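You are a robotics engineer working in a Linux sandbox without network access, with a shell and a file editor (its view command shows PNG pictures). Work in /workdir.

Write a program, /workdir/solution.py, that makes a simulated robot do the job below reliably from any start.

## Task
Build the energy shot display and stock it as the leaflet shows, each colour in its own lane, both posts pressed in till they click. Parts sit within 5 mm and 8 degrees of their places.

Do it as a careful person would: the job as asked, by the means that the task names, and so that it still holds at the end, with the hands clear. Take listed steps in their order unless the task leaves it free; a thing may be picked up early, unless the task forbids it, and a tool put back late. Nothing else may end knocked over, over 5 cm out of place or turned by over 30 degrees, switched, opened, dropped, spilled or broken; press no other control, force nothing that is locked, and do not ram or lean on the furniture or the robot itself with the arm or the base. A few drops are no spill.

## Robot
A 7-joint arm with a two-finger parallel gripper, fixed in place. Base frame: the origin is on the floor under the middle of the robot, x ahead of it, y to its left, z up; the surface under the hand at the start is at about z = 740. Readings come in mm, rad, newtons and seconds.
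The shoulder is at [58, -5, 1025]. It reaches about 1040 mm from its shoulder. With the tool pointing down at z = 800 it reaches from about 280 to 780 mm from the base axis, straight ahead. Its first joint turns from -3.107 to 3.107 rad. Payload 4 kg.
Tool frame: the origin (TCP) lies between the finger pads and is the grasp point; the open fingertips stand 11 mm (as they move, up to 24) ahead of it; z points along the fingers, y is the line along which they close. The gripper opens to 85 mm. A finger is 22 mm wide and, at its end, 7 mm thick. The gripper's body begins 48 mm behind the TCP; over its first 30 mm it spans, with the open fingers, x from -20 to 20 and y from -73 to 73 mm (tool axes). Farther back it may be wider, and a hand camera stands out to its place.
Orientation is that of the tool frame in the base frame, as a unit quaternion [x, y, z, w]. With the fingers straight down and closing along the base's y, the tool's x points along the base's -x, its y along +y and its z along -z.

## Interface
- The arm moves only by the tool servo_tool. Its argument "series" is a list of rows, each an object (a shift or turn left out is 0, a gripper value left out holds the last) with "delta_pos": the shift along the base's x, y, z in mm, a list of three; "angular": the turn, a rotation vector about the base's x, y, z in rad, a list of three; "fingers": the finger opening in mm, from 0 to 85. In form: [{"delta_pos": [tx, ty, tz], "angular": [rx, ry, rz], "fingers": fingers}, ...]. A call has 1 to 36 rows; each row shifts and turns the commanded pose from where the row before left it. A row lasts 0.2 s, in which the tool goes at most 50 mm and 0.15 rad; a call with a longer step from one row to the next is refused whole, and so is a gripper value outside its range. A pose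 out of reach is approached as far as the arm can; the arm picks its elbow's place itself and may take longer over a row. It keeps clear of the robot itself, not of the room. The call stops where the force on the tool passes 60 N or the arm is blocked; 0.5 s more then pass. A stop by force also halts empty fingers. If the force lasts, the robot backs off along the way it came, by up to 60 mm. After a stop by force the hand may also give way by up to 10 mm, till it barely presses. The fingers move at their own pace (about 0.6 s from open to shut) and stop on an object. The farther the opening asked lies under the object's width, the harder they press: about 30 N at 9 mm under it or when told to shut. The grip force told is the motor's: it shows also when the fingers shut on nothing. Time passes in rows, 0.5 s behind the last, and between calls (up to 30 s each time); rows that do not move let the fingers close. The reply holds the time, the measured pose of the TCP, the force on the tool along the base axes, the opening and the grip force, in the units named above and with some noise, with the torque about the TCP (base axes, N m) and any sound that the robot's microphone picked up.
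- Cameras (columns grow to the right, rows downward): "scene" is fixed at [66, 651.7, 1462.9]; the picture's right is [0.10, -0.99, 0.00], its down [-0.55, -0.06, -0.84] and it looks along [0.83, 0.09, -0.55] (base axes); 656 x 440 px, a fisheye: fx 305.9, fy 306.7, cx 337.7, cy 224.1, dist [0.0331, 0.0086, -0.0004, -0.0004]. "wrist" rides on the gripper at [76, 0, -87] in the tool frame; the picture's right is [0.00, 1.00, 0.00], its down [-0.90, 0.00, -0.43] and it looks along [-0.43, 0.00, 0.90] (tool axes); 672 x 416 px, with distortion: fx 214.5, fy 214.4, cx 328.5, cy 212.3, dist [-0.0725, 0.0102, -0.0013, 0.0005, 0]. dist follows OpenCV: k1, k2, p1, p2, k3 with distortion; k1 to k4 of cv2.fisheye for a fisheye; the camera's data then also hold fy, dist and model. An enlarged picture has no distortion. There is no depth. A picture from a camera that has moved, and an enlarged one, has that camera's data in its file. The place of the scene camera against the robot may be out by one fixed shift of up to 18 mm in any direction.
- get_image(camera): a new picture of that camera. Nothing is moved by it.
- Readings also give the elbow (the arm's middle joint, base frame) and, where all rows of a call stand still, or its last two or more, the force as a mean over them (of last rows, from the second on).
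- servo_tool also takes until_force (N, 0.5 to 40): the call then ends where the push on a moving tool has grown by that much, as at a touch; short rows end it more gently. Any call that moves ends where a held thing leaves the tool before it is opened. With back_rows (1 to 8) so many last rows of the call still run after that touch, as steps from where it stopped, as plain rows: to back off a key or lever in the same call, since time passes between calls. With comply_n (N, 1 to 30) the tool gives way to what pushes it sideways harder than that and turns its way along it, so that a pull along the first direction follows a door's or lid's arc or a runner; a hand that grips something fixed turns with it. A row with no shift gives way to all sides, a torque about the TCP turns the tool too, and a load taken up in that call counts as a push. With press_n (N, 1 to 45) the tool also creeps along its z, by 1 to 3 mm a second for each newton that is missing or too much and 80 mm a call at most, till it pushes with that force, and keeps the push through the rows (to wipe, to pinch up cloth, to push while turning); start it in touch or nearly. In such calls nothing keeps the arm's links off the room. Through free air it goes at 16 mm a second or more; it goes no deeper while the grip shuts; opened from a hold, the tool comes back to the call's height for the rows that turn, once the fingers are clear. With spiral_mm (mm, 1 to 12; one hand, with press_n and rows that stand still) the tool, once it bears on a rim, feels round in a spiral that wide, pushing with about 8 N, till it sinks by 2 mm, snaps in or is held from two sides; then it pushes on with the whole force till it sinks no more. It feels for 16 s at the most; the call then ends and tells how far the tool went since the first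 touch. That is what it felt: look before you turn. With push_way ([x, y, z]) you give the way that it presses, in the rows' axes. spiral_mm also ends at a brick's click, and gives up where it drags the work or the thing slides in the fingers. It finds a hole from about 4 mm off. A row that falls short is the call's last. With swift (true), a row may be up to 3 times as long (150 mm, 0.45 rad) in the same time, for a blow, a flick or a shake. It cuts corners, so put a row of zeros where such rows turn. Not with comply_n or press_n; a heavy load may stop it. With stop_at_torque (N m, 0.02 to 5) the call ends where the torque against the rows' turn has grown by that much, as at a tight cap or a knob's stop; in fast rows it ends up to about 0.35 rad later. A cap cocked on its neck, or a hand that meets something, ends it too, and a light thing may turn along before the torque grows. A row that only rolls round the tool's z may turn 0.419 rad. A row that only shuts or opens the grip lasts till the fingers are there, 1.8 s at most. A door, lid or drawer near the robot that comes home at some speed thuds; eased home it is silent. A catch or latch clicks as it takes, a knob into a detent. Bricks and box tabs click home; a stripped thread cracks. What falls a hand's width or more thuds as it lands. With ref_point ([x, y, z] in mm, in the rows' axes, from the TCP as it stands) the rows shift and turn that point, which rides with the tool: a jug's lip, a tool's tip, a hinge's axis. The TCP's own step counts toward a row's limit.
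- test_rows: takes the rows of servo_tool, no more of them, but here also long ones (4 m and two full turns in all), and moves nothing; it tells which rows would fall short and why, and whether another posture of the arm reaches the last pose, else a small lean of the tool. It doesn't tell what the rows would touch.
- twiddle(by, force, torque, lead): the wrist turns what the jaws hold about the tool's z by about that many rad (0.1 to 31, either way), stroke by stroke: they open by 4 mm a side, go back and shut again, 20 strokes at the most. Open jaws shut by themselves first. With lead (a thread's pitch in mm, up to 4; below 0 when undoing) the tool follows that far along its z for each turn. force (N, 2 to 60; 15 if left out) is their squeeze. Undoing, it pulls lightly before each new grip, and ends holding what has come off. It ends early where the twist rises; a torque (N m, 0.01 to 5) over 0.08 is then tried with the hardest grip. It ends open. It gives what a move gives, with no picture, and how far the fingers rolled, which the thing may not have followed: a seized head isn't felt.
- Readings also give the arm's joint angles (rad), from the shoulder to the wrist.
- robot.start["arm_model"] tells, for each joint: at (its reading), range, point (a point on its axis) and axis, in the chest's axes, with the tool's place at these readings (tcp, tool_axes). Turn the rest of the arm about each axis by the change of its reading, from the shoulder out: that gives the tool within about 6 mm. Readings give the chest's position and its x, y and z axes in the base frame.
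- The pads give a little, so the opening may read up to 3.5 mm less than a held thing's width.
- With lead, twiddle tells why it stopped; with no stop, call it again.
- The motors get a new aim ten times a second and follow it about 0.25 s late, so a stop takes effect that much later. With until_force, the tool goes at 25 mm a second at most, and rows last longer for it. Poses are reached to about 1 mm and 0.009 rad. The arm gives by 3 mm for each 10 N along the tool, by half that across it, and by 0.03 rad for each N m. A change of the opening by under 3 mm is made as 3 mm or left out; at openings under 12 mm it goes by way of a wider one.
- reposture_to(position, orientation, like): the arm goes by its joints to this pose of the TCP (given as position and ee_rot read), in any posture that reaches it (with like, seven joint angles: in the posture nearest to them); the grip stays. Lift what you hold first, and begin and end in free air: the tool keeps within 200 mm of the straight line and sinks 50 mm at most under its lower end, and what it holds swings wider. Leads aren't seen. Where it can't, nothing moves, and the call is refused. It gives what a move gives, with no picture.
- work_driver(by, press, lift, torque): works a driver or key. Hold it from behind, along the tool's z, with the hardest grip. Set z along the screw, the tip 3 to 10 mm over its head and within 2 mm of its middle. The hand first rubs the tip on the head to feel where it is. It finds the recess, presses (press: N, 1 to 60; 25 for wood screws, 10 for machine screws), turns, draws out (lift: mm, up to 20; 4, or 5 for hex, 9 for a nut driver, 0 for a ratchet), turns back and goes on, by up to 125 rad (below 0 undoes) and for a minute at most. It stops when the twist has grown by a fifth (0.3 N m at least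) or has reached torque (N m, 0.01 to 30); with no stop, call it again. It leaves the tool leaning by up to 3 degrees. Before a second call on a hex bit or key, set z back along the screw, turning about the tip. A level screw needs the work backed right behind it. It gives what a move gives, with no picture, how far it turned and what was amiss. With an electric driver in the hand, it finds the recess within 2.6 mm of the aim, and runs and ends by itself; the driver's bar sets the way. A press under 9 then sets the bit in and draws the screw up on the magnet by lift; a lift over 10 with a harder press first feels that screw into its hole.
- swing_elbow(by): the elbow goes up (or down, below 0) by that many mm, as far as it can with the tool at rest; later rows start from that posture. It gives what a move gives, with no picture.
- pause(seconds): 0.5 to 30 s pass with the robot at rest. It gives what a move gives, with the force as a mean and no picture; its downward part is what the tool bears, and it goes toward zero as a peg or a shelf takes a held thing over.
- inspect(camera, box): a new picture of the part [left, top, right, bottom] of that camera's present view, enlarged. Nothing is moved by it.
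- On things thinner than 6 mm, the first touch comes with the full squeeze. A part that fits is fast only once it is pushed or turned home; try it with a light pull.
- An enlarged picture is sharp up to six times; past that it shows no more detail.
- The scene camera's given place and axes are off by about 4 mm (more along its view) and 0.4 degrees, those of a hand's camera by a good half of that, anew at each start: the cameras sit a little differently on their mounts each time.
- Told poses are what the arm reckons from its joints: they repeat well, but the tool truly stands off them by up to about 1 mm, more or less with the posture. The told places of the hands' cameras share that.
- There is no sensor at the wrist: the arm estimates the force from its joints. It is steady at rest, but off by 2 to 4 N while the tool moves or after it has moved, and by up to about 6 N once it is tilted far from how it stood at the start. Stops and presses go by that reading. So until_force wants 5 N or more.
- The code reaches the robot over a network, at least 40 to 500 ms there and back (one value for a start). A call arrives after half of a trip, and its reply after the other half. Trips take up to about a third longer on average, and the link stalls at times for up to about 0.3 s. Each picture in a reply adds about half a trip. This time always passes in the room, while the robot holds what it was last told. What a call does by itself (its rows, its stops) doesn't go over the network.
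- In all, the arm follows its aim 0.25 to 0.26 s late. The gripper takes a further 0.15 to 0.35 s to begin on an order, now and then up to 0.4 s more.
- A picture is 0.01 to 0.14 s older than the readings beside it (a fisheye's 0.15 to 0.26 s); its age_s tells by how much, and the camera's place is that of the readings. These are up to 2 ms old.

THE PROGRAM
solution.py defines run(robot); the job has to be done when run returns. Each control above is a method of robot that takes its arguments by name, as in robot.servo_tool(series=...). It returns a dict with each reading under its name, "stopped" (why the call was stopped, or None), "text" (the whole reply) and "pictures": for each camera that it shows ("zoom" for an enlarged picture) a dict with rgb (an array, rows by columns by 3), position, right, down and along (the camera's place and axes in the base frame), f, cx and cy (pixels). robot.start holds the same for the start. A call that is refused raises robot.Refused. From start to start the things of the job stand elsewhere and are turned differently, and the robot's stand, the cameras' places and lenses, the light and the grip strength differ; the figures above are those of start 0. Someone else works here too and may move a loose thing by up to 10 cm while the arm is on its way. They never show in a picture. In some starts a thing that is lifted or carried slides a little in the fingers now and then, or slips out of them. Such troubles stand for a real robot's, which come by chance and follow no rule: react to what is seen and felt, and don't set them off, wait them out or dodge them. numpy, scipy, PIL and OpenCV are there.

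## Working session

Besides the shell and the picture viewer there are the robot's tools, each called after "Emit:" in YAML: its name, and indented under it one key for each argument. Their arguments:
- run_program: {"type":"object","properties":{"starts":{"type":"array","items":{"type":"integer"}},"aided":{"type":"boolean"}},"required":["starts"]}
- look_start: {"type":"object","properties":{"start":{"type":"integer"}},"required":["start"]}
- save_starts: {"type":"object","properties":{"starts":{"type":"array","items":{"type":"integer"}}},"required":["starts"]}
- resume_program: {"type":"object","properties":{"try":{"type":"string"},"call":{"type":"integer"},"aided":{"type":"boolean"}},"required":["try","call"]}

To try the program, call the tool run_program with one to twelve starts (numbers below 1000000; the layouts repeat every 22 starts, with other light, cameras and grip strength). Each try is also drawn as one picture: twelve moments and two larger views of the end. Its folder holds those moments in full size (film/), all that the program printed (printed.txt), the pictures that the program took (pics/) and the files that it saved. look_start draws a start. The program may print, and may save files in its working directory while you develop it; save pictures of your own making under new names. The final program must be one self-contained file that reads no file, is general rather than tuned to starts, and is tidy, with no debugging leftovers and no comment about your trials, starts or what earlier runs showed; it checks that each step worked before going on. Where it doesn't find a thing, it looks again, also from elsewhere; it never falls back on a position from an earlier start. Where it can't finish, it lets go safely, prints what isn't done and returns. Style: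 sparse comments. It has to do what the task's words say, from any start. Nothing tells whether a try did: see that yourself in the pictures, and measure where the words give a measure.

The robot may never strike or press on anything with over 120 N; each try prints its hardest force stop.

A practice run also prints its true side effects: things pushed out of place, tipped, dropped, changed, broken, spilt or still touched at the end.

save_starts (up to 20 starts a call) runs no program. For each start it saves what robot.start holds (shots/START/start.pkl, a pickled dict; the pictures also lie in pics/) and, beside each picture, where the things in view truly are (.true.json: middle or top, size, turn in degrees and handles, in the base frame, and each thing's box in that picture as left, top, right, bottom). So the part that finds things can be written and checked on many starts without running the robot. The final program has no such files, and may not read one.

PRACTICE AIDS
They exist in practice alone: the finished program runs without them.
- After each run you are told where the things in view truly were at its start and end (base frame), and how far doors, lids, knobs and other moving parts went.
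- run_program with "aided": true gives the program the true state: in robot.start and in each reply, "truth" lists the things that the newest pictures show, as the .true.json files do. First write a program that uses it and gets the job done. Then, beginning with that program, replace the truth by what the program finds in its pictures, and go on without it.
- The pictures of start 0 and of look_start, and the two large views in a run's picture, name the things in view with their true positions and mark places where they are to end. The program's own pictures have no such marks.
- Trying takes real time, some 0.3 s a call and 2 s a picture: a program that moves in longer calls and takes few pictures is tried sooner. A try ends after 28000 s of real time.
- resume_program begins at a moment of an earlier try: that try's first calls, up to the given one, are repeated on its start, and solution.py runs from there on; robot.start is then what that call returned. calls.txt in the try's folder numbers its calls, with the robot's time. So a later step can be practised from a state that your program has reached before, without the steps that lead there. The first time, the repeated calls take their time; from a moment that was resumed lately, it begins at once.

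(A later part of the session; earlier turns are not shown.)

```bash
cd /workdir && cat dev/src/a_geometry.py dev/src/b_vision.py
```

```text
"""Builds and stocks the energy shot display in the leaflet's order.

Every part is found with the wrist camera by fitting its known outline to picture edges.
Lengths are in mm, angles in rad, poses are 4x4 matrices. A part's own frame has its
origin in the middle of its underside, x along its length and z up.
"""
from collections import namedtuple
from functools import lru_cache, partial
from itertools import islice, permutations, product

import cv2
import numpy as np
from numpy.linalg import inv, norm
from scipy import ndimage
from scipy.spatial import ConvexHull
from scipy.spatial.transform import Rotation

UP = np.array([0.0, 0.0, 1.0])


# ---------------------------------------------------------------- geometry

def frame(shift=(0, 0, 0), turn=(0, 0, 0)):
    pose = np.eye(4)
    pose[:3, :3] = Rotation.from_rotvec(np.array(turn, float)).as_matrix()
    pose[:3, 3] = shift
    return pose


def flat(x, y, z=0.0, yaw=0.0):
    return frame((x, y, z), (0, 0, yaw))


def raised(pose, height):
    return flat(0, 0, height) @ pose


def backed_off(tool, distance):
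    return tool @ flat(0, 0, -distance)


def turned_about(pose, point, turn):
    return frame(point, turn) @ frame(-np.asarray(point, float)) @ pose


def apply(pose, points):
    return np.asarray(points, float) @ pose[:3, :3].T + pose[:3, 3]


def turn_between(a, b):
    return Rotation.from_matrix(b[:3, :3] @ a[:3, :3].T).as_rotvec()


def heading(vector):
    return np.arctan2(vector[1], vector[0])


def wrap(angle):
    return (angle + np.pi) % (2 * np.pi) - np.pi


def unit(vector):
    return vector / np.maximum(norm(vector, axis=-1, keepdims=True), 1e-9)


def ring(radius, z=0.0, count=48):
    angles = np.arange(count) * 2 * np.pi / count
    return np.c_[radius * np.cos(angles), radius * np.sin(angles), np.full(count, float(z))]


def lattice(middle, half, step, z):
    """Rows (y) by columns (x) of points on a level square."""
    ticks = np.arange(-half, half + step / 2, step)
    x, y = np.meshgrid(middle[0] + ticks, middle[1] + ticks)
    return np.dstack([x, y, np.full(x.shape, float(z))])


class Box:
    def __init__(self, low, high):
        self.low, self.high = np.minimum(low, high) * 1.0, np.maximum(low, high) * 1.0

    def corners(self):
        return np.array(list(product(*zip(self.low, self.high))))

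    def skin(self, step):
        axes = [np.linspace(a, b, int(np.ceil((b - a) / step)) + 1) for a, b in zip(self.low, self.high)]
        points = np.array(list(product(*axes)))
        return points[self.distance(points) > -1e-6]

    def distance(self, points):
        out = np.maximum(self.low - points, points - self.high)
        return norm(np.maximum(out, 0), axis=-1) + np.minimum(out.max(axis=-1), 0)

    def hides(self, eye, points, grow):
        way = points - eye + 1e-9
        a, b = (self.low - grow - eye) / way, (self.high + grow - eye) / way
        enter, leave = np.minimum(a, b).max(axis=1), np.maximum(a, b).min(axis=1)
        return np.maximum(enter, 0) < np.minimum(leave, 1)


class Rod:
    def __init__(self, radius, bottom, top):
        self.radius, self.bottom, self.top = radius, bottom, top

    def skin(self, step):
        levels = np.linspace(self.bottom, self.top, int(np.ceil((self.top - self.bottom) / step)) + 1)
        return np.vstack([ring(self.radius, z, 10) for z in levels])

    def distance(self, points):
        side = norm(points[:, :2], axis=1) - self.radius
        end = np.maximum(self.bottom - points[:, 2], points[:, 2] - self.top)
        return np.hypot(np.maximum(side, 0), np.maximum(end, 0)) + np.minimum(np.maximum(side, end), 0)

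    def hides(self, eye, points, grow):
        way = points - eye + 1e-9
        a, b = (self.bottom - grow - eye[2]) / way[:, 2], (self.top + grow - eye[2]) / way[:, 2]
        enter, leave = np.maximum(np.minimum(a, b), 0), np.minimum(np.maximum(a, b), 1)
        nearest = np.clip(-(way[:, :2] @ eye[:2]) / (way[:, :2] ** 2).sum(axis=1), enter, leave)
        return (enter < leave) & (norm(eye[:2] + way[:, :2] * nearest[:, None], axis=1) < self.radius + grow)


def along_polygon(corners, step):
    """Evenly spread points on a closed polygon, and its direction at each."""
    sides = np.roll(corners, -1, axis=0) - corners
    lengths = norm(sides, axis=1)
    ends = np.cumsum(lengths)
    marks = np.arange(step / 2, ends[-1], step)
    index = np.searchsorted(ends, marks)
    ways = unit(sides[index])
    return corners[index] + ways * (marks - ends[index] + lengths[index])[:, None], ways


class Shape:
    """Convex pieces give the silhouette, solids the bulk, marks the rims of dark openings."""

    def __init__(self, pieces, solids, marks=(), step=1.5):
        self.pieces, self.solids, self.step = pieces, solids, step
        self.marks = [along_polygon(mark, step) for mark in marks]
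        self.corners = np.vstack(pieces)
        self.size = np.ptp(self.corners, axis=0)
        self.middle = UP * self.size[2] / 2
        self.skin = np.vstack([solid.skin(12) for solid in solids])

    def distance(self, points):
        return np.min([solid.distance(points) for solid in self.solids], axis=0)

    def hides(self, eye, points, grow):
        return np.any([solid.hides(eye, points, grow) for solid in self.solids], axis=0)

    def edges(self, eye):
        """Visible edge points, their directions, and whether each belongs to a mark."""
        points, ways = [], []
        for piece in self.pieces:
            along = unit(np.clip(eye, piece.min(axis=0), piece.max(axis=0)) - eye + 1e-6)
            right = unit(np.cross(along, (0.31, 0.95, 0.01)))
            rays = (piece - eye) @ np.array([right, np.cross(along, right), along]).T
            hull = cv2.convexHull(np.float32(1000 * rays[:, :2] / rays[:, 2:]), returnPoints=False)
            spots, directions = along_polygon(piece[hull.ravel()], self.step)
            clear = ~self.hides(eye, eye + 4 * (spots - eye), -0.3)
            points.append(spots[clear])
            ways.append(directions[clear])
        outer = sum(map(len, points))
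        points, ways = points + [m[0] for m in self.marks], ways + [-m[1] for m in self.marks]
        points, ways = np.vstack(points), np.vstack(ways)
        return points, ways, np.arange(len(points)) >= outer


def block(length, width, height, marks=(), step=3.0):
    box = Box((-length / 2, -width / 2, 0), (length / 2, width / 2, height))
    return Shape([box.corners()], [box], marks, step)


def rounded(length, faces, bottom, top, radius):
    half = [(length / 2, bottom)] + [(length / 2 - radius * (1 - np.cos(a)), top - radius * (1 - np.sin(a)))
                                     for a in np.linspace(0, np.pi / 2, 9)]
    return np.array([(side * x, y, z) for x, z in half for side in (-1, 1) for y in faces])


def plate(length, height, radius):
    solids = [Box((-length / 2, -2.5, 0), (length / 2, 2.5, height - radius)),
              Box((radius - length / 2, -2.5, 0), (length / 2 - radius, 2.5, height))]
    return Shape([rounded(length, (-2.5, 2.5), 0, height, radius)], solids, step=1.0)


def open_pads():
    """The pads of the wide open fingers, in the tool's frame."""
    fingers = [box for side in (-1, 1) for box in (Box((-10, side * 48.4, 7), (10, side * 59, -40)),
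                                                   Box((-13, side * 40.5, -22), (13, side * 59, -40)))]
    return Shape([rounded(22, (side * 42.6, side * 49.4), -27, 10.9, 5) for side in (-1, 1)], fingers, step=0.5)


def lathed(profiles, solids):
    return Shape([np.vstack([ring(r, z) for r, z in profile]) for profile in profiles], solids, step=1.0)


def oblong(x, y, length, width, z):
    return np.array([(x + a * length / 2, y + b * width / 2, z) for a, b in ((-1, -1), (1, -1), (1, 1), (-1, 1))])


# ---------------------------------------------------------------- the kit

FOOT_TOP = 28.0
FLAVOURS = ("orange", "green", "purple")
LANES = (-80.0, 0.0, 80.0)
WELL_ROWS = (-4.0, 42.0, -50.0)
DIVIDER_SLOTS = (-120.0, -40.0, 40.0, 120.0)
PANEL_ROW, DIVIDER_ROW, TAG_ROW, POST_ROW = 77.5, -4.0, -90.0, 88.0
POST_HOLES = (-118.0, 118.0)

SLOT_RIMS = ([oblong(0, PANEL_ROW, 191.4, 6.4, FOOT_TOP)]
             + [oblong(x, DIVIDER_ROW, 6.4, 131.4, FOOT_TOP) for x in DIVIDER_SLOTS]
             + [oblong(x, TAG_ROW, 57.4, 6.4, FOOT_TOP) for x in LANES]
             + [ring(8.7, FOOT_TOP) + (x, POST_ROW, 0) for x in POST_HOLES])
WELL_RIMS = [ring(17.9, FOOT_TOP) + (x, y, 0) for x in LANES for y in WELL_ROWS]

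RACK_PARTS = ([("panel", "yellow", flat(0, 125.2, 5))]
              + [("divider", "white", flat(x, 10.2, 5, np.pi / 2)) for x in (75, 25, -25, -75)]
              + [("tag", "green", flat(88, -99.8, 5)), ("tag", "orange", flat(0, -134.8, 5)),
                 ("tag", "purple", flat(-88, -99.8, 5))])
STAND_PARTS = [("post", "grey", flat(x, 0, 5)) for x in (-40, 40)]
RACK_RIMS = [apply(place, oblong(0, 0, {"panel": 192.2, "divider": 132.2, "tag": 58.2}[kind], 6.2, 15))
             for kind, _, place in RACK_PARTS]

# The leaflet's view from above: its rim, its three lanes of bottles and its red bar.
LEAFLET_REST = frame((0, 0, 5), (-0.555, 0, 0))
PLAN_RIM = oblong(136.5, 44.5, 89, 67, -1)[:, [0, 2, 1]]
PLAN_LANES = np.array([[(x + dx, -1, z) for dx in (-3, 0, 3) for z in range(24, 61, 2)] for x in (110, 136, 162)])
PLAN_BAR = flat(*apply(LEAFLET_REST, (137, -1, 77.5)) - 8 * UP)

SHAPES = {
    "foot": block(272, 210, FOOT_TOP, marks=SLOT_RIMS + WELL_RIMS, step=2.5),
    "rack": block(248, 303.5, 20, marks=RACK_RIMS, step=2.5),
    "stand": block(128, 44, 25),
    "header": block(268, 22, 50, step=1.5),
    "panel": plate(190, 82, 8),
    "divider": plate(130, 56, 16),
    "tag": plate(56, 50, 4),
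    "bottle": lathed([[(15.5, 0), (17, 2), (17, 66), (12, 78)], [(13, 79), (13, 94)]],
                     [Rod(17, 2, 66), Rod(14.5, 0, 72), Rod(13, 72, 94)]),
    "post": lathed([[(7, 0), (8, 1), (8, 136)], [(4.5, 136), (4.5, 150), (3, 152)]],
                   [Rod(8, 1, 136), Rod(4.5, 0, 150)]),
    "pads": open_pads(),
    "leaflet": block(424, 2, 302, marks=[PLAN_RIM]),
    "bar": block(90, 2, 8, step=1.5),
}

ROUND = ("bottle", "post")
LONG = ("panel", "divider", "header")
HOLDERS = ("foot", "rack", "stand")


class Thing:
    """A part or holder; it rides with the thing or hand that it is in."""

    def __init__(self, kind, colour, local, holder=None):
        self.kind, self.colour, self.shape = kind, colour, SHAPES[kind]
        self.local, self.holder = local, holder

    def __str__(self):
        return f"{self.colour} {self.kind}"

    @property
    def pose(self):
        return self.local if self.holder is None else self.holder.pose @ self.local

    @pose.setter
    def pose(self, pose):
        self.local = pose if self.holder is None else inv(self.holder.pose) @ pose

    @property
    def middle(self):
        return apply(self.pose, self.shape.middle)

    @property
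    def corners(self):
        return apply(self.pose, self.shape.corners)

    @property
    def skin(self):
        return apply(self.pose, self.shape.skin)

    @property
    def upright(self):
        return self.pose[2, 2] > 0.999

    def hand_to(self, holder):
        pose = self.pose
        self.holder = holder
        self.pose = pose

    def distance(self, points):
        return self.shape.distance(apply(inv(self.pose), points))

    def hides(self, eye, points, grow):
        back = inv(self.pose)
        return self.shape.hides(apply(back, eye), apply(back, points), grow)


# ---------------------------------------------------------------- the hand

def fingertip(gap):
    """How far the fingertips stand ahead of the TCP."""
    return np.interp(gap, (0, 16, 26, 40, 56, 66, 85), (24.2, 24, 23.5, 22, 19.3, 17, 11))


def hand_boxes(gap):
    tip, half = fingertip(gap), gap / 2
    boxes = [Box((-19, -26, -46), (19, 26, -60)), Box((-19, -42, -60), (19, 42, -92)),
             Box((-14, -68, -60), (14, 68, -90)), Box((-36, -36, -92), (36, 36, -330)),
             Box((-52, -17, -80), (-30, 17, -120)), Box((63, -14, -78), (95, 14, -113)),
             Box((35, -45, -130), (75, 45, -160))]
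    for side in (-1, 1):
        boxes += [Box((-11, side * half, tip), (11, side * (half + 7), tip - 38)),
                  Box((-8, side * half, tip - 6), (8, side * (half + 13.5), tip - 42)),
                  Box((-15, side * (half + 2), tip - 41), (15, side * (half + 19), tip - 56)),
                  Box((-14, side * (half + 2), tip - 45), (14, side * (half + 32), tip - 58)),
                  Box((-19, side * 8, tip - 55), (19, side * min(half + 43, 73), -62))]
    return boxes


@lru_cache(maxsize=None)
def hand_skin(*gaps):
    """Points on the hand at these openings, bar the very fingertips, which may touch what lies below."""
    boxes = [Box(box.low, np.minimum(box.high, (99, 99, fingertip(gap) - 5))) for gap in gaps for box in hand_boxes(gap)]
    return np.unique(np.vstack([box.skin(7 if box.high[2] > -46 else 18) for box in boxes]), axis=0)


# ---------------------------------------------------------------- pictures

# hue and its leeway in degrees, least saturation
COLOURS = {"red": (357, 16, 0.33), "orange": (21, 11, 0.45), "yellow": (44, 11, 0.58),
           "green": (128, 36, 0.24), "purple": (266, 30, 0.22), "wood": (35, 13, 0.26)}
# how likely it is that the background is lighter, and darker
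SHADES = {"black": (1.0, 0.1), "white": (0.5, 1.0)}
FOOT_TINT = np.array([0.96, 1.0, 1.04])


def likeness(rgb, colour, valid):
    """For each pixel, 0 to 1: how much it looks like that colour. White is paler than the table, grey bluer."""
    if colour == "white":
        return np.clip(5 * rgb.min(axis=2) / np.percentile(rgb.min(axis=2)[valid], 70) - 5.4, 0, 1)
    if colour == "grey":
        return np.clip((rgb[..., 2] / rgb[..., :2].mean(axis=2) - 0.92) / 0.06, 0, 1)
    hue, saturation, value = cv2.split(cv2.cvtColor(rgb, cv2.COLOR_RGB2HSV))
    middle, leeway, least = COLOURS[colour]
    off = np.abs((hue - middle + 180) % 360 - 180)
    return np.prod(np.clip([2.5 - 2 * off / leeway, 0.5 + (saturation - least) / 0.14, 20 * value - 1], 0, 1), axis=0)


class Lens:
    def __init__(self, picture):
        self.focal = np.array([picture["f"], picture.get("fy", picture["f"])], float)
        self.centre = np.array([picture["cx"], picture["cy"]], float)
        self.model = picture.get("model")
        self.dist = np.array(picture.get("dist", np.zeros(5)), float)
        self.size = np.array(picture["rgb"].shape[1::-1])

    def project(self, rays):
        plane = rays[..., :2] / np.maximum(rays[..., 2:], 1e-3)
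        square = (plane ** 2).sum(axis=-1, keepdims=True)
        if self.model == "fisheye":
            radius = np.sqrt(square) + 1e-9
            angle = np.arctan(radius)
            plane = plane * angle / radius * np.polyval([*self.dist[3::-1], 1], angle ** 2)
        elif self.dist.any():
            k1, k2, p1, p2, k3 = self.dist
            square, skew = np.minimum(square, 9), np.array([p2, p1])
            plane = plane * (np.polyval([k3, k2, k1, 1], square) + 2 * (plane @ skew)[..., None].clip(-0.1, 0.1))
            plane = plane + square * skew
        return np.clip(plane * self.focal + self.centre, -2e4, 2e4)

    def contains(self, pixels, border=2):
        return ((pixels >= border) & (pixels <= self.size - 1 - border)).all(axis=-1)


def told_pose(picture):
    pose = np.eye(4)
    axes = np.array([picture["right"], picture["down"], picture["along"]], float).T
    pose[:3, :3] = Rotation.from_matrix(axes).as_matrix()
    pose[:3, 3] = picture["position"]
    return pose


def sample(image, pixels):
    spots = np.float32(pixels).reshape(-1, 2)
    padded = np.zeros((-(-len(spots) // 1024) * 1024 or 1024, 2), np.float32)
    padded[:len(spots)] = spots
    values = cv2.remap(image, padded.reshape(-1, 1024, 2), None, cv2.INTER_LINEAR)
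    return values.reshape(len(padded), -1)[:len(spots)].reshape(pixels.shape[:-1] + image.shape[2:])


class Mount:
    """Where a camera is said to sit on the tool, by how much that is out, and its colour cast."""

    def __init__(self, told):
        self.told, self.error, self.cast = told, np.eye(4), np.ones(3, np.float32)


class View:
    def __init__(self, picture, mount=None, gap=None):
        self.lens, self.told = Lens(picture), told_pose(picture)
        self.mount, self.gap = mount or Mount(np.eye(4)), gap
        self.rgb = np.float32(picture["rgb"])
        self.tool = self.told @ inv(self.mount.told)
        self.free = np.ones(self.rgb.shape[:2], np.float32)
        self.layers = {}
        if gap is not None:
            for box in hand_boxes(gap):
                if box.high[2] > -70:
                    self.paint(self.free, apply(self.tool, Box(box.low - 1, box.high + 1).corners()), 0)

    @property
    def pose(self):
        return self.told @ self.mount.error

    @property
    def eye(self):
        return self.pose[:3, 3]

    def project(self, points):
        return self.lens.project(apply(inv(self.pose), points))

    def paint(self, image, corners, value):
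        rays = apply(inv(self.pose), corners)
        if rays[:, 2].max() < 5:
            return
        rays /= np.maximum(rays[:, 2:], 1)
        rays[:, 2] = 1
        hull = rays[cv2.convexHull(np.float32(rays[:, :2]), returnPoints=False).ravel()]
        dense = np.linspace(hull, np.roll(hull, -1, axis=0), 12, axis=1).reshape(-1, 3)
        cv2.fillPoly(image, [np.int32(np.round(self.lens.project(dense)))], value)

    def unhidden(self, points, others, grow=2.0):
        clear = sample(self.free, self.project(points)) > 0.99
        for other in others:
            clear &= ~other.hides(self.eye, points, grow)
        return clear

    def likeness(self, colour):
        if colour not in self.layers:
            smooth = (cv2.GaussianBlur(self.rgb, (0, 0), 0.9) + 0.1) / (255 * self.mount.cast)
            self.layers[colour] = np.float32(likeness(smooth, colour, self.free > 0))
        return self.layers[colour]


# ---------------------------------------------------------------- fitting outlines to edges

class Edges:
    """The picture edges that lie within a range (mm) of a thing's expected edges."""

    def __init__(self, view, thing, others, span):
        self.view, self.thing, pose = view, thing, thing.pose
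        points, ways, marked = thing.shape.edges(apply(inv(pose), view.eye))
        world = apply(pose, points)
        pixels = view.project(world)
        scale = view.lens.focal[0] / np.maximum(apply(inv(view.pose), world)[:, 2], 30)
        keep = view.lens.contains(pixels, 5) & view.unhidden(world, others)
        points, ways, marked, pixels, scale = (a[keep] for a in (points, ways, marked, pixels, scale))
        along = unit(view.project(apply(pose, points + 0.2 * ways)) - pixels)
        self.points, self.normals, self.scale = points, along[:, ::-1] * (1, -1), scale
        self.offsets, self.trust = np.zeros(len(points)), np.zeros(len(points))
        # Points along one straight edge share their errors, so together they count as a few.
        sectors = np.int32(np.round(heading(along.T) * 8 / np.pi)) % 16
        self.shares = 1 / (1 + np.bincount(sectors, minlength=16)[sectors] / 12)
        if len(points):
            shift, self.trust = self.search(thing.colour, pixels, along, marked, np.clip(span * scale, 1.5, 60))
            self.offsets = (pixels * self.normals).sum(axis=1) + shift

    def search(self, colour, pixels, along, marked, spans):
        half = np.ceil(spans.max()) + 4
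        steps = np.arange(-half, half + 0.1, 0.5)
        spots = (pixels[:, None, None] + steps[:, None, None] * self.normals[:, None, None]
                 + np.arange(-1.5, 2)[:, None] * along[:, None, None])
        profile = sample(self.view.rgb, spots).mean(axis=2)
        slope = 2 * ndimage.gaussian_filter1d(profile, 1.8, axis=1, order=1, mode="nearest")
        outward = slope.sum(axis=2) / np.sqrt(3)
        strength = np.sqrt(outward ** 2 + 3 * np.maximum((slope ** 2).sum(axis=2) - outward ** 2, 0))
        fitting = self.plausibility(colour, spots, outward, marked)
        fitting *= ndimage.minimum_filter1d(sample(self.view.free, spots).min(axis=2), 7, axis=1) > 0.99
        peak = (strength >= np.roll(strength, 1, 1)) & (strength > np.roll(strength, -1, 1))
        near = np.abs(steps) / spans[:, None]
        score = np.sqrt(strength) * fitting * peak * (near <= 1) * (1 - 0.5 * near ** 2)
        rows, best = np.arange(len(score)), score.argmax(axis=1).clip(1, len(steps) - 2)
        before, top, after = (strength[rows, best + k] for k in (-1, 0, 1))
        fine = np.clip(0.25 * (after - before) / np.maximum(2 * top - before - after, 1e-6), -0.25, 0.25)
        grain = max(np.percentile(strength, 25), 0.3)
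        trust = np.clip((top - 1.5 * min(grain, 1.5)) / 3, 0, 1) * (score[rows, best] > 0)
        return steps[best] + fine, trust * np.minimum(2 * fitting[rows, best], 1)

    def plausibility(self, colour, spots, outward, marked):
        if colour in SHADES:
            outline = np.where(outward > 0, *SHADES[colour])
        else:
            like = sample(self.view.likeness(colour), spots).mean(axis=2)
            outline = np.clip(np.roll(like, 5, 1) - np.roll(like, -5, 1), 0.15, 1)
            if colour == "grey":
                outline[outline.max(axis=1) < 0.4] = 1
        return np.where(marked[:, None], outward > 0, outline)

    def misses(self, pose):
        return (self.view.project(apply(pose, self.points)) * self.normals).sum(axis=1) - self.offsets


def solve(misses, weights, soft, values, leeway, rounds=4):
    """Robust least squares with a prior about zero; gives the values and their spread."""
    for _ in range(rounds):
        now = misses(values)
        slopes = np.array([(misses(values + 1e-3 * step) - now) / 1e-3 if step.any() else 0 * now
                           for step in np.diag(leeway)])
        weighted = slopes * weights / (1 + (now / soft) ** 2) ** 2
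        normal = weighted @ slopes.T + np.eye(len(values))
        values = values - leeway * np.linalg.solve(normal, weighted @ now + values / np.maximum(leeway, 1e-12))
    return values, leeway * np.sqrt(np.diag(inv(normal)))


class Fit:
    """A thing's pose as the views show it; leeway is the doubt beforehand, in the pivot's axes.

    The parts in the rack or the stand count as its own outline.
    """

    def __init__(self, views, thing, others, leeway, spans, guess=None, pivot=None):
        guess = thing.pose if guess is None else guess
        pivot = frame(apply(guess, thing.shape.middle)) if pivot is None else pivot
        trial = Thing(thing.kind, thing.colour, guess)
        riders = [Thing(t.kind, t.colour, t.local, trial) for t in others if t.holder is thing]
        scene = [trial] + riders + [t for t in others if thing not in (t, t.holder)]
        members = [(trial, np.eye(4))] + [(rider, rider.local) for rider in riders if thing.kind != "foot"]
        values = np.zeros(7)

        def posed(v):
            return pivot @ frame(v[:3], v[3:6]) @ inv(pivot) @ guess

        def misses(v):
            pose = posed(v)
            return np.concatenate([edges.misses(pose @ local) for edges, local in found]) + v[6]

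        for span in spans:
            trial.pose = posed(values)
            found = [(Edges(view, member, [t for t in scene if t is not member], span), local)
                     for view in views for member, local in members]
            trust, shares, scale = np.hstack([(edges.trust, edges.shares, edges.scale) for edges, _ in found])
            # The seventh value lets blur widen or narrow the outline as a whole.
            values, self.spread = solve(misses, trust * shares, np.maximum(0.6 * span * scale, 1), values,
                                        np.array([*leeway, 0.4]))
        self.pose, self.change, self.found = posed(values), values[:6], found
        close = (np.abs(misses(values)) < np.maximum(0.8, 0.2 * (1 + span) * scale)) * np.minimum(2 * trust, 1)
        self.count = len(trust)
        self.support = float(close @ shares / max(shares.sum(), 1))


def calibrate(mount, foot, foot_views, pad_views):
    """Sets the camera's mount and the foot so that all views agree and the pads are in their place."""
    guess, values = foot.pose, np.zeros(13)
    leeway = np.array([*on_table(8, 0.05, 10), 2.5, 2.5, 3.5, 0.005, 0.005, 0.005, 0.4])

    def misses(v):
        mount.error, foot.pose = frame(v[6:9], v[9:12]), guess @ frame(v[:3], v[3:6])
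        return np.concatenate([edges.misses(edges.thing.pose) for edges in found]) + v[12]

    for span in (7, 5, 3.5, 3, 2, 1.2, 0.8):
        seen = [(view, foot) for view in foot_views]
        seen += [(view, Thing("pads", "black", view.tool)) for view in pad_views if span <= 3]
        found = [Edges(view, thing, [], span) for view, thing in seen]
        trust = np.concatenate([edges.trust * (0.03 if edges.thing is foot else 0.1) for edges in found])
        scale = np.concatenate([edges.scale for edges in found])
        values, _ = solve(misses, trust, np.maximum(0.6 * span * scale, 1), values, leeway)
        close = np.abs(misses(values)) < 1
    return np.average(close, weights=trust + 0.01)


def colour_cast(views, foot):
    spots = apply(foot.pose, list(product(range(-100, 101, 5), (-100, -77, 67, 95), [FOOT_TOP])))
    colours = np.vstack([sample(view.rgb, view.project(spots))[view.unhidden(spots, [])] for view in views]) + 1
    return np.float32(np.median(colours / colours.mean(axis=1, keepdims=True), axis=0) / FOOT_TINT)


def on_table(shift, yaw, height=0.0):
    return shift, shift, height, 0, 0, yaw


# ---------------------------------------------------------------- searching

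def edge_field(image, valid):
    """At each cell, the doubled angle of the edge there as a vector of length 0 to 1."""
    shade = np.log(cv2.GaussianBlur(image, (0, 0), 0.6) + 12)
    shade += 2 * (shade - shade.mean(axis=2, keepdims=True))
    slope = cv2.Sobel(shade, -1, 1, 0) + 1j * cv2.Sobel(shade, -1, 0, 1)
    field = (slope ** 2).sum(axis=2) * cv2.erode(valid, np.ones((5, 5)))
    field /= cv2.dilate(np.abs(field), np.ones((3, 3))) + 0.15
    return np.dstack([field.real, field.imag])


def plan_view(views, colour, rim_level, body_level):
    """The edges at one level and the colour at another, averaged over the views."""
    total, seen = 0, 0
    for view in views:
        pixels = view.project(rim_level)
        valid = np.float32(sample(view.free, pixels) > 0.99)
        like = sample(view.likeness(colour), view.project(body_level)) if colour in COLOURS else 0
        total, seen = total + np.dstack([edge_field(sample(view.rgb, pixels), valid), like * valid]), seen + valid
    total /= np.maximum(seen, min(len(views), 1.5))[..., None]
    total[..., 2] **= 2
    return np.float32(total)


def matches(views, thing, level, middle, half, others, room=2.0, step=3.0):
    """Scores and poses, best first, for a thing that stands on that level somewhere about the middle."""
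    rim, ways, _ = thing.shape.edges(2000 * UP)
    cells = int(norm(rim[:, :2], axis=1).max() / step) + 7
    ground, body = (lattice(middle, half + cells * step, step, level + z)
                    for z in (np.median(rim[:, 2]), 0.7 * thing.shape.size[2]))
    image = plan_view(views, thing.colour, ground, body)
    places = body[cells:-cells, cells:-cells].reshape(-1, 3)
    best, turns = np.zeros(len(places)), np.zeros(len(places))
    for yaw in [0] if thing.kind in ROUND else np.arange(0, np.pi * (2 if thing.shape.marks else 1), 2 / cells):
        spots = np.int32(np.round(apply(flat(0, 0, 0, yaw), rim)[:, :2] / step)) + cells
        normals = -(np.exp(1j * yaw) * (ways[:, 0] + 1j * ways[:, 1])) ** 2 / len(rim)
        pattern, inside = np.zeros((2 * cells + 1,) * 2, complex), np.zeros((2 * cells + 1,) * 2)
        np.add.at(pattern, (spots[:, 1], spots[:, 0]), normals)
        cv2.fillConvexPoly(inside, cv2.convexHull(spots), 1)
        around = cv2.dilate(inside, np.ones((11, 11))) - inside
        layers = [pattern.real, pattern.imag, 0.6 * inside / inside.sum() - 0.4 * around / around.sum()]
        score = cv2.matchTemplate(image, np.float32(np.dstack(layers)), cv2.TM_CCORR).ravel()
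        turns[score > best], best = yaw, np.maximum(score, best)
    if thing.colour in COLOURS and thing.colour != "wood":
        best *= cv2.dilate(image[cells:-cells, cells:-cells, 2], np.ones((9, 9))).ravel() > 0.1
    for other in others:
        best[other.distance(places) < room] = 0
    while best.max() > 0.1:
        i = best.argmax()
        yield best[i], flat(*places[i, :2], level, turns[i])
        best[norm(places - places[i], axis=1) < 28] = 0


def either_way(thing, pose):
    """The pose and, for a holder, its half turns about its outline and about its openings."""
    return [pose] + [pose @ flat(0, y, 0, np.pi) for y in (0, 2 * DIVIDER_ROW) if thing.shape.marks]


def find(views, thing, level, middle, half, others, count=1, least=0.38):
    """Fits for up to so many such things that stand on that level, none of them inside another thing."""
    fits, found = [], []
    taken = [other for other in others if thing not in (other, other.holder)]
    for score, match in islice(matches(views, thing, level, middle, half, taken), count + 3):
        for guess in either_way(thing, match):
            fits.append(Fit(views, thing, others, on_table(6, 0.06), (6, 4, 2.5, 2), guess))
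            fits[-1].score = (fits[-1].support + score) / 2
    for fit in sorted(fits, key=lambda fit: -fit.score):
        twin = Thing(thing.kind, thing.colour, fit.pose)
        if len(found) < count and fit.score > least and all(t.distance(twin.middle[None]) > 2 for t in taken):
            found.append(fit)
            taken.append(twin)
    return found
```

```bash
cd /workdir && cat dev/src/bb_fallen.py dev/src/c_arm.py
```

```text
# ---------------------------------------------------------------- searching for fallen parts

# The ways in which a part may come to rest, and how loosely each fixes its pose.
FALLS = {"upright": (5, 5, 1, 0.02, 0.02, 0.1), "flat": on_table(5, 0.1), "aslant": (5, 5, 5, 0.1, 0.1, 0.1)}
# Spots on a part's +y face that are printed white.
WHITE_PRINT = {"tag": list(product(range(-20, 21, 5), [2.5], (29, 43))),
               "header": list(product(range(38, 86, 2), [11], (18, 32)))}


def unexplained(view, colour, others):
    """The edges and the colour in a view that the known things don't account for."""
    valid = view.free.copy()
    for other in others:
        points = apply(other.pose, other.shape.edges(apply(inv(other.pose), view.eye))[0])
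        pixels = view.project(points)[view.unhidden(points, [t for t in others if t is not other], 0)]
        valid[tuple(np.int32(np.round(pixels[:, ::-1])).T)] = 0
        if other.colour == colour or other.kind == "leaflet":
            view.paint(valid, other.corners, 0)
    like = cv2.morphologyEx(view.likeness(colour), cv2.MORPH_TOPHAT, np.ones((21 if colour == "grey" else 101,) * 2))
    return np.float32(np.dstack([edge_field(view.rgb, valid), like * cv2.erode(valid, np.ones((3, 3)))]))


def card_scores(view, image, thing, middles, turns):
    """How well the part's outline, taken as a flat card, lies on the image in each of many poses."""
    rim, ways, _ = thing.shape.edges(thing.shape.middle - (0, 2000, 0))
    chosen = np.linspace(0, len(rim), 28, endpoint=False).astype(int)
    rim, ways = (rim[chosen] - thing.shape.middle)[:, ::2], ways[chosen][:, ::2]
    middles = apply(inv(view.pose), middles)
    axes = turns.transpose(0, 2, 1)[:, ::2] @ view.pose[:3, :3]
    if thing.kind in ROUND:
        axes[:, 0] = unit(np.cross(axes[:, 1], middles))
    pixels, onward = (view.lens.project(np.float32(middles[:, None] + points @ axes)) for points in (rim, rim + ways))
    along = (onward - pixels) @ (1, 1j) * middles[:, 2:] / view.lens.focal[0]
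    edges = sample(image, pixels)[..., :2] @ (1, -1j)
    inside = sample(image, pixels + 0.15 * (pixels.mean(axis=1, keepdims=True) - pixels))[..., 2]
    return (0.5 * inside - (edges * along ** 2).real / np.maximum(np.abs(along) ** 2, 0.3)).mean(axis=1)


def squared(thing, pose):
    """The pose with a round part's x laid level, and an axis that is nearly plumb made quite so."""
    if thing.kind in ROUND:
        pose = pose @ flat(0, 0, 0, np.arctan2(-pose[2, 0], pose[2, 1]))
    axis = pose[:3, np.abs(pose[2, :3]).argmax()]
    turn = np.cross(axis, UP) * np.sign(axis[2])
    return turned_about(pose, apply(pose, thing.shape.middle), turn * (norm(turn) < 0.05))


def misprint(view, thing, pose):
    """How much of the part's own colour shows where it should be printed white."""
    if thing.kind not in WHITE_PRINT:
        return 0
    face = pose @ flat(0, 0, 0, np.pi * (apply(inv(pose), view.eye)[1] < 0))
    return sample(view.likeness(thing.colour), view.project(apply(face, WHITE_PRINT[thing.kind]))).mean()


def any_way_up(views, thing, others, pose, leeway, spans):
    """The best fit of the part near this pose, whichever of its edges is the top."""
    turns = np.arange(0, 4, 1 if thing.kind == "tag" else 2) * np.pi / 2
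    fits = [Fit(views, thing, others, leeway, spans, pose @ turned_about(np.eye(4), thing.shape.middle, (0, turn, 0)))
            for turn in turns]
    best = max(fits, key=lambda fit: fit.support + 0.08 * fit.pose[2, 2]
               - 0.5 * np.mean([misprint(view, thing, fit.pose) for view in views]))
    best.pose, best.leeway = squared(thing, best.pose), leeway
    return best


def random_rests(random, way, thing, middle, half, ground, count=40000):
    """Middles and turns of the part at rest on what lies below, or sunk in a slot."""
    tilts = np.tile((0, 0 if way == "upright" else np.pi / 2), (count, 1))
    if way == "aslant":
        tilts += random.normal(size=(count, 2)) * random.choice((0.03, 0.25, 0.7), (count, 2))
    turns = Rotation.from_euler("ZYX", np.c_[random.uniform(0, 2 * np.pi, count), tilts]).as_matrix()
    middles = (middle + random.uniform(-half, half, (count, 3))) * (1, 1, 0)
    ends = Box(-thing.shape.size / 2, thing.shape.size / 2).corners()
    body = middles[:, None] + np.vstack([ends, 0.4 * ends]) @ turns.transpose(0, 2, 1)
    lifts = np.sort(ground(body) - body[..., 2], axis=1)
    middles[:, 2] = lifts[np.arange(count), random.choice((-1, -1, -2, -4), count)]
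    if way == "upright":
        middles[:, 2] = np.maximum(middles[:, 2] - random.choice((0, 0, 15, 22), count), middles[:, 2].min())
    return middles, turns


def fittest(random, score_at, thing, middles, turns, free):
    """Scores and poses, best first, after rounds of trial from coarse to fine."""
    shift = np.array([1, 1, free])
    swing = np.maximum(np.abs(turns[0, 2]), free) / np.maximum(norm(thing.shape.size * (1 - np.eye(3)), axis=1) / 3, 20)
    for blur in np.geomspace(5, 1, 12):
        scores = score_at(blur, middles, turns)
        # The best pose in each small cell lives on, so that several places stay in the running.
        order = np.argsort(-scores)
        best = order[np.sort(np.unique(middles[order] // (6 + 4 * blur), axis=0, return_index=True)[1])[:60]]
        kept = scores[best], middles[best], turns[best]
        shifts, swings = random.normal(size=(2, 80, len(best), 3)) * blur * np.linspace(0, 1.5, 80)[:, None, None]
        middles = (kept[1] + shift * shifts).reshape(-1, 3)
        turns = np.tile(kept[2], (80, 1, 1)) @ Rotation.from_rotvec((swing * swings).reshape(-1, 3)).as_matrix()
    return [(score, frame(place, Rotation.from_matrix(turn).as_rotvec()) @ frame(-thing.shape.middle))
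            for score, place, turn in zip(*kept)]


def find_fallen(views, thing, middle, half, others, ground):
    """Fits for a part that may lie any way; ground gives the height of what lies under points."""
    def score_at(blur, middles, turns):
        weights = np.float32([blur, blur, blur ** 0.5])
        return np.mean([card_scores(view, cv2.GaussianBlur(image, (0, 0), blur) * weights, thing, middles, turns)
                        for view, image in zip(views, images)], axis=0)

    others = [other for other in others if other is not thing]
    images = [unexplained(view, thing.colour, others) for view in views]
    random, fits = np.random.default_rng(0), []
    for way, leeway in FALLS.items():
        rests, places = random_rests(random, way, thing, middle, half, ground), []
        for score, pose in fittest(random, score_at, thing, *rests, way == "aslant"):
            place = apply(pose, thing.shape.middle)
            fresh = len(places) < 4 and sum(norm(place - other) < 45 for other in places) < 2
            if fresh and all(other.distance(place[None]) > 0 for other in others):
                places.append(place)
                fits.append(any_way_up(views, thing, others, pose, leeway, (8, 5, 3, 2)))
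                fits[-1].score = (fits[-1].support + score) / 2 - 0.06 * (way == "aslant")
    return sorted(fits, key=lambda fit: -fit.score)


# ---------------------------------------------------------------- the arm

SHOULDER = np.array([60.0, 0.0, 1025.0])
UPPER_ARM, FOREARM, HAND = 421.0, 314.0, 310.0
REACH = 722.0
DOWN = np.diag([1.0, -1.0, -1.0, 1.0])


class Trouble(Exception):
    """A step that didn't work."""


def upright_tool(point, yaw, lean=0.0):
    """Fingers down, the camera towards yaw; a lean above 0 points them that way too."""
    return flat(*point, yaw) @ DOWN @ frame(turn=(0, lean, 0))


def bearing(point):
    return heading(point[:2] - SHOULDER[:2])


def radius_of(point):
    return norm(point[:2] - SHOULDER[:2])


def around_base(radius, angle, z):
    return np.array([SHOULDER[0] + radius * np.cos(angle), SHOULDER[1] + radius * np.sin(angle), z])


def to_polar(pose):
    """Radius, bearing, height, roll and lean (two values) of the tool, seen from the first joint."""
    point = pose[:3, 3]
    local = flat(0, 0, 0, -bearing(point)) @ pose
    lean = unit(np.cross(-UP, local[:3, 2])) * np.arccos(np.clip(-local[2, 2], -1, 1))
    roll = heading((frame(turn=-lean) @ local)[:, 0])
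    return np.array([radius_of(point), bearing(point), point[2], roll, lean[0], lean[1]])


def from_polar(polar):
    radius, angle, z, roll, lean_x, lean_y = polar
    return (flat(*around_base(radius, angle, z), angle) @ frame(turn=(lean_x, lean_y, 0))
            @ flat(0, 0, 0, roll) @ DOWN)


def reach_left(pose):
    """Roughly the mm that the arm has to spare at this pose, with its wrist bent downward."""
    wrist = pose[:3, 3] - HAND * pose[:3, 2] - SHOULDER
    span = norm(wrist)
    bend = np.arccos(np.clip((span ** 2 + FOREARM ** 2 - UPPER_ARM ** 2) / (2 * span * FOREARM), -1, 1))
    pitch = np.arcsin(wrist[2] / span) - bend
    hand = complex(unit(wrist[:2]) @ pose[:2, 2], pose[2, 2]) * np.exp(-1j * pitch)
    return min(REACH - span, norm(wrist[:2]) - 185, span - 265, 300 * (hand.real + 0.37), -300 * (hand.imag + 0.1))


def leaned_into_reach(pose, spare=-3.0):
    point = pose[:3, 3]
    side = np.array([np.sin(bearing(point)), -np.cos(bearing(point)), 0])
    for lean in sorted(range(-100, 101), key=abs):
        leaned = turned_about(pose, point, side * lean / 100)
        if reach_left(leaned) >= spare:
            return leaned
    return pose


def between(a, b, share):
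    return frame((b[:3, 3] - a[:3, 3]) * share) @ turned_about(a, a[:3, 3], turn_between(a, b) * share)


def straight(a, b):
    count = int(max(norm(b[:3, 3] - a[:3, 3]) / 10, norm(turn_between(a, b)) / 0.05)) + 1
    return [between(a, b, share) for share in np.arange(1, count + 1) / count]


def paced(path, speed, spin):
    """One pose for each row along a dense path, easing in and out."""
    costs = [max(norm(b[:3, 3] - a[:3, 3]) / speed, norm(turn_between(a, b)) / spin, 1e-6)
             for a, b in zip(path, path[1:])]
    marks = np.append(0, np.cumsum(costs))
    easing = 3 if speed > 10 and marks[-1] > 0.3 else 1
    count = int(np.ceil(marks[-1])) + easing - 1
    pace = np.minimum(np.minimum(np.arange(count) + 1, count - np.arange(count)), easing)
    poses = []
    for mark in np.cumsum(pace) / pace.sum() * marks[-1]:
        i = min(np.searchsorted(marks, mark), len(path) - 1)
        poses.append(between(path[i - 1], path[i], (mark - marks[i - 1]) / costs[i - 1]))
    return poses


class Arm:
    def __init__(self, robot):
        self.robot, self.load, self.sounds = robot, None, ""
        self.read(robot.start)
        self.aim = self.pose
        picture = robot.start["pictures"].get("wrist") or robot.get_image(camera="wrist")["pictures"]["wrist"]
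        self.lens = Lens(picture)
        self.mount = Mount(inv(self.pose) @ told_pose(picture))

    def read(self, reply):
        self.pose = frame(reply["position"], Rotation.from_quat(reply["ee_rot"]).as_rotvec())
        self.gap, self.squeeze = reply["finger_gap"], reply["finger_force"]
        self.joints, self.elbow = reply["joint angles"], np.array(reply["elbow"])
        self.sounds += reply.get("heard") or ""

    @property
    def gripping(self):
        return self.gap > 2 and self.squeeze > 5

    def servo(self, rows, **options):
        reply = self.robot.servo_tool(series=rows, **options)
        self.read(reply)
        if reply["stopped"] or "press_n" in options:
            self.aim = self.pose
        elif not rows[-1] and norm(reply["force"]) < 4:
            self.aim = between(self.aim, self.pose, 0.4)
        if self.load and (not self.gripping or "left the tool" in (reply["stopped"] or "")):
            self.aim = self.pose
            self.unload(None)
            raise Trouble("it slipped out of the fingers")
        return reply["stopped"]

    def follow(self, path, speed=42.0, spin=0.125, gap=None, rest=2, **options):
        """Runs along the path; gives the reason if it was stopped."""
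        poses = [self.aim] + paced([self.aim] + path, speed, spin)
        rows = [{"delta_pos": (b[:3, 3] - a[:3, 3]).tolist(), "angular": turn_between(a, b).tolist()}
                for a, b in zip(poses, poses[1:])] + [{}] * rest
        if gap is not None:
            rows[0]["fingers"] = float(gap)
        self.aim = poses[-1]
        for first in range(0, len(rows), 36):
            stopped = self.servo(rows[first:first + 36], **options)
            if stopped:
                return stopped
        return None

    def arrive(self, path, **options):
        stopped = self.follow(path, **options)
        for _ in range(2):
            if norm(self.pose[:3, 3] - path[-1][:3, 3]) < 4 and norm(turn_between(self.pose, path[-1])) < 0.04:
                return
            if stopped:
                break
            self.aim = self.pose
            stopped = self.follow(straight(self.pose, path[-1]), speed=10, until_force=15)
        self.aim = self.pose
        raise Trouble("the hand met something" if stopped else "the arm doesn't get there")

    def move(self, goal, **options):
        self.arrive([leaned_into_reach(pose) for pose in straight(self.aim, goal)], **options)

    def arc(self, goal, height):
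        """Poses at that height that lead round the base from above the tool to above the goal."""
        a, b = to_polar(self.aim), to_polar(goal)
        a[2], b[2], a[3] = height, height, self.joints[6] + wrap(a[3] - self.joints[6])
        if abs(a[3] + wrap(b[3] - a[3])) < 3.3:
            b[3] = a[3] + wrap(b[3] - a[3])
        poses = []
        for share in np.linspace(0, 1, 41):
            polar = a + share * (b - a)
            way = abs(b[1] - a[1]) * polar[0]
            polar[0] = min(polar[0], max(540, a[0] - share * way, b[0] - (1 - share) * way))
            poses.append(from_polar(polar))
        return poses

    def mend_posture(self):
        """Keeps the elbow up, and undoes twists in which the arm would run out of turn."""
        angle = bearing(apply(self.pose, -HAND * UP))
        if abs(np.sin(bearing(self.elbow) - angle)) * radius_of(self.elbow) > 130:
            self.read(self.robot.swing_elbow(by=300))
        if abs(self.joints[0] - angle) > 1.3 or np.abs(self.joints[2:5:2]).max() > 1.7:
            goal = upright_tool(around_base(400, angle, 1130), angle)
            self.follow([leaned_into_reach(pose) for pose in self.arc(goal, goal[2, 3])], speed=25)
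            self.read(self.robot.reposture_to(position=goal[:3, 3].tolist(), like=[angle, 0.3, 0, 1.4, 0, 1.4, 0],
                                              orientation=Rotation.from_matrix(goal[:3, :3]).as_quat().tolist()))
            self.aim = self.pose

    def grip(self, gap):
        self.servo([{"fingers": float(gap)}, {}, {}])

    def unload(self, holder):
        self.load.hand_to(holder)
        self.load = None

    def look(self, points=None, zoom=6.0):
        """A wrist picture; with points, enlarged as far as they stay in it."""
        reply = None
        if points is not None:
            camera = self.pose @ self.mount.told @ self.mount.error
            pixels = np.clip(self.lens.project(apply(inv(camera), points)), 0, self.lens.size)
            half = self.lens.size / 2 * max(1 / zoom, *((np.ptp(pixels, axis=0) + 12) / self.lens.size))
            if half[0] < 0.4 * self.lens.size[0]:
                middle = np.clip((pixels.min(axis=0) + pixels.max(axis=0)) / 2, half, self.lens.size - half)
                box = [int(round(v)) for v in (*(middle - half), *(middle + half))]
                reply = self.robot.inspect(camera="wrist", box=box)["pictures"]["zoom"]
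        picture = reply or self.robot.get_image(camera="wrist")["pictures"]["wrist"]
        view = View(picture, self.mount, self.gap)
        self.pose, self.aim = view.tool, between(self.aim, view.tool, 0.4)
        return view
```

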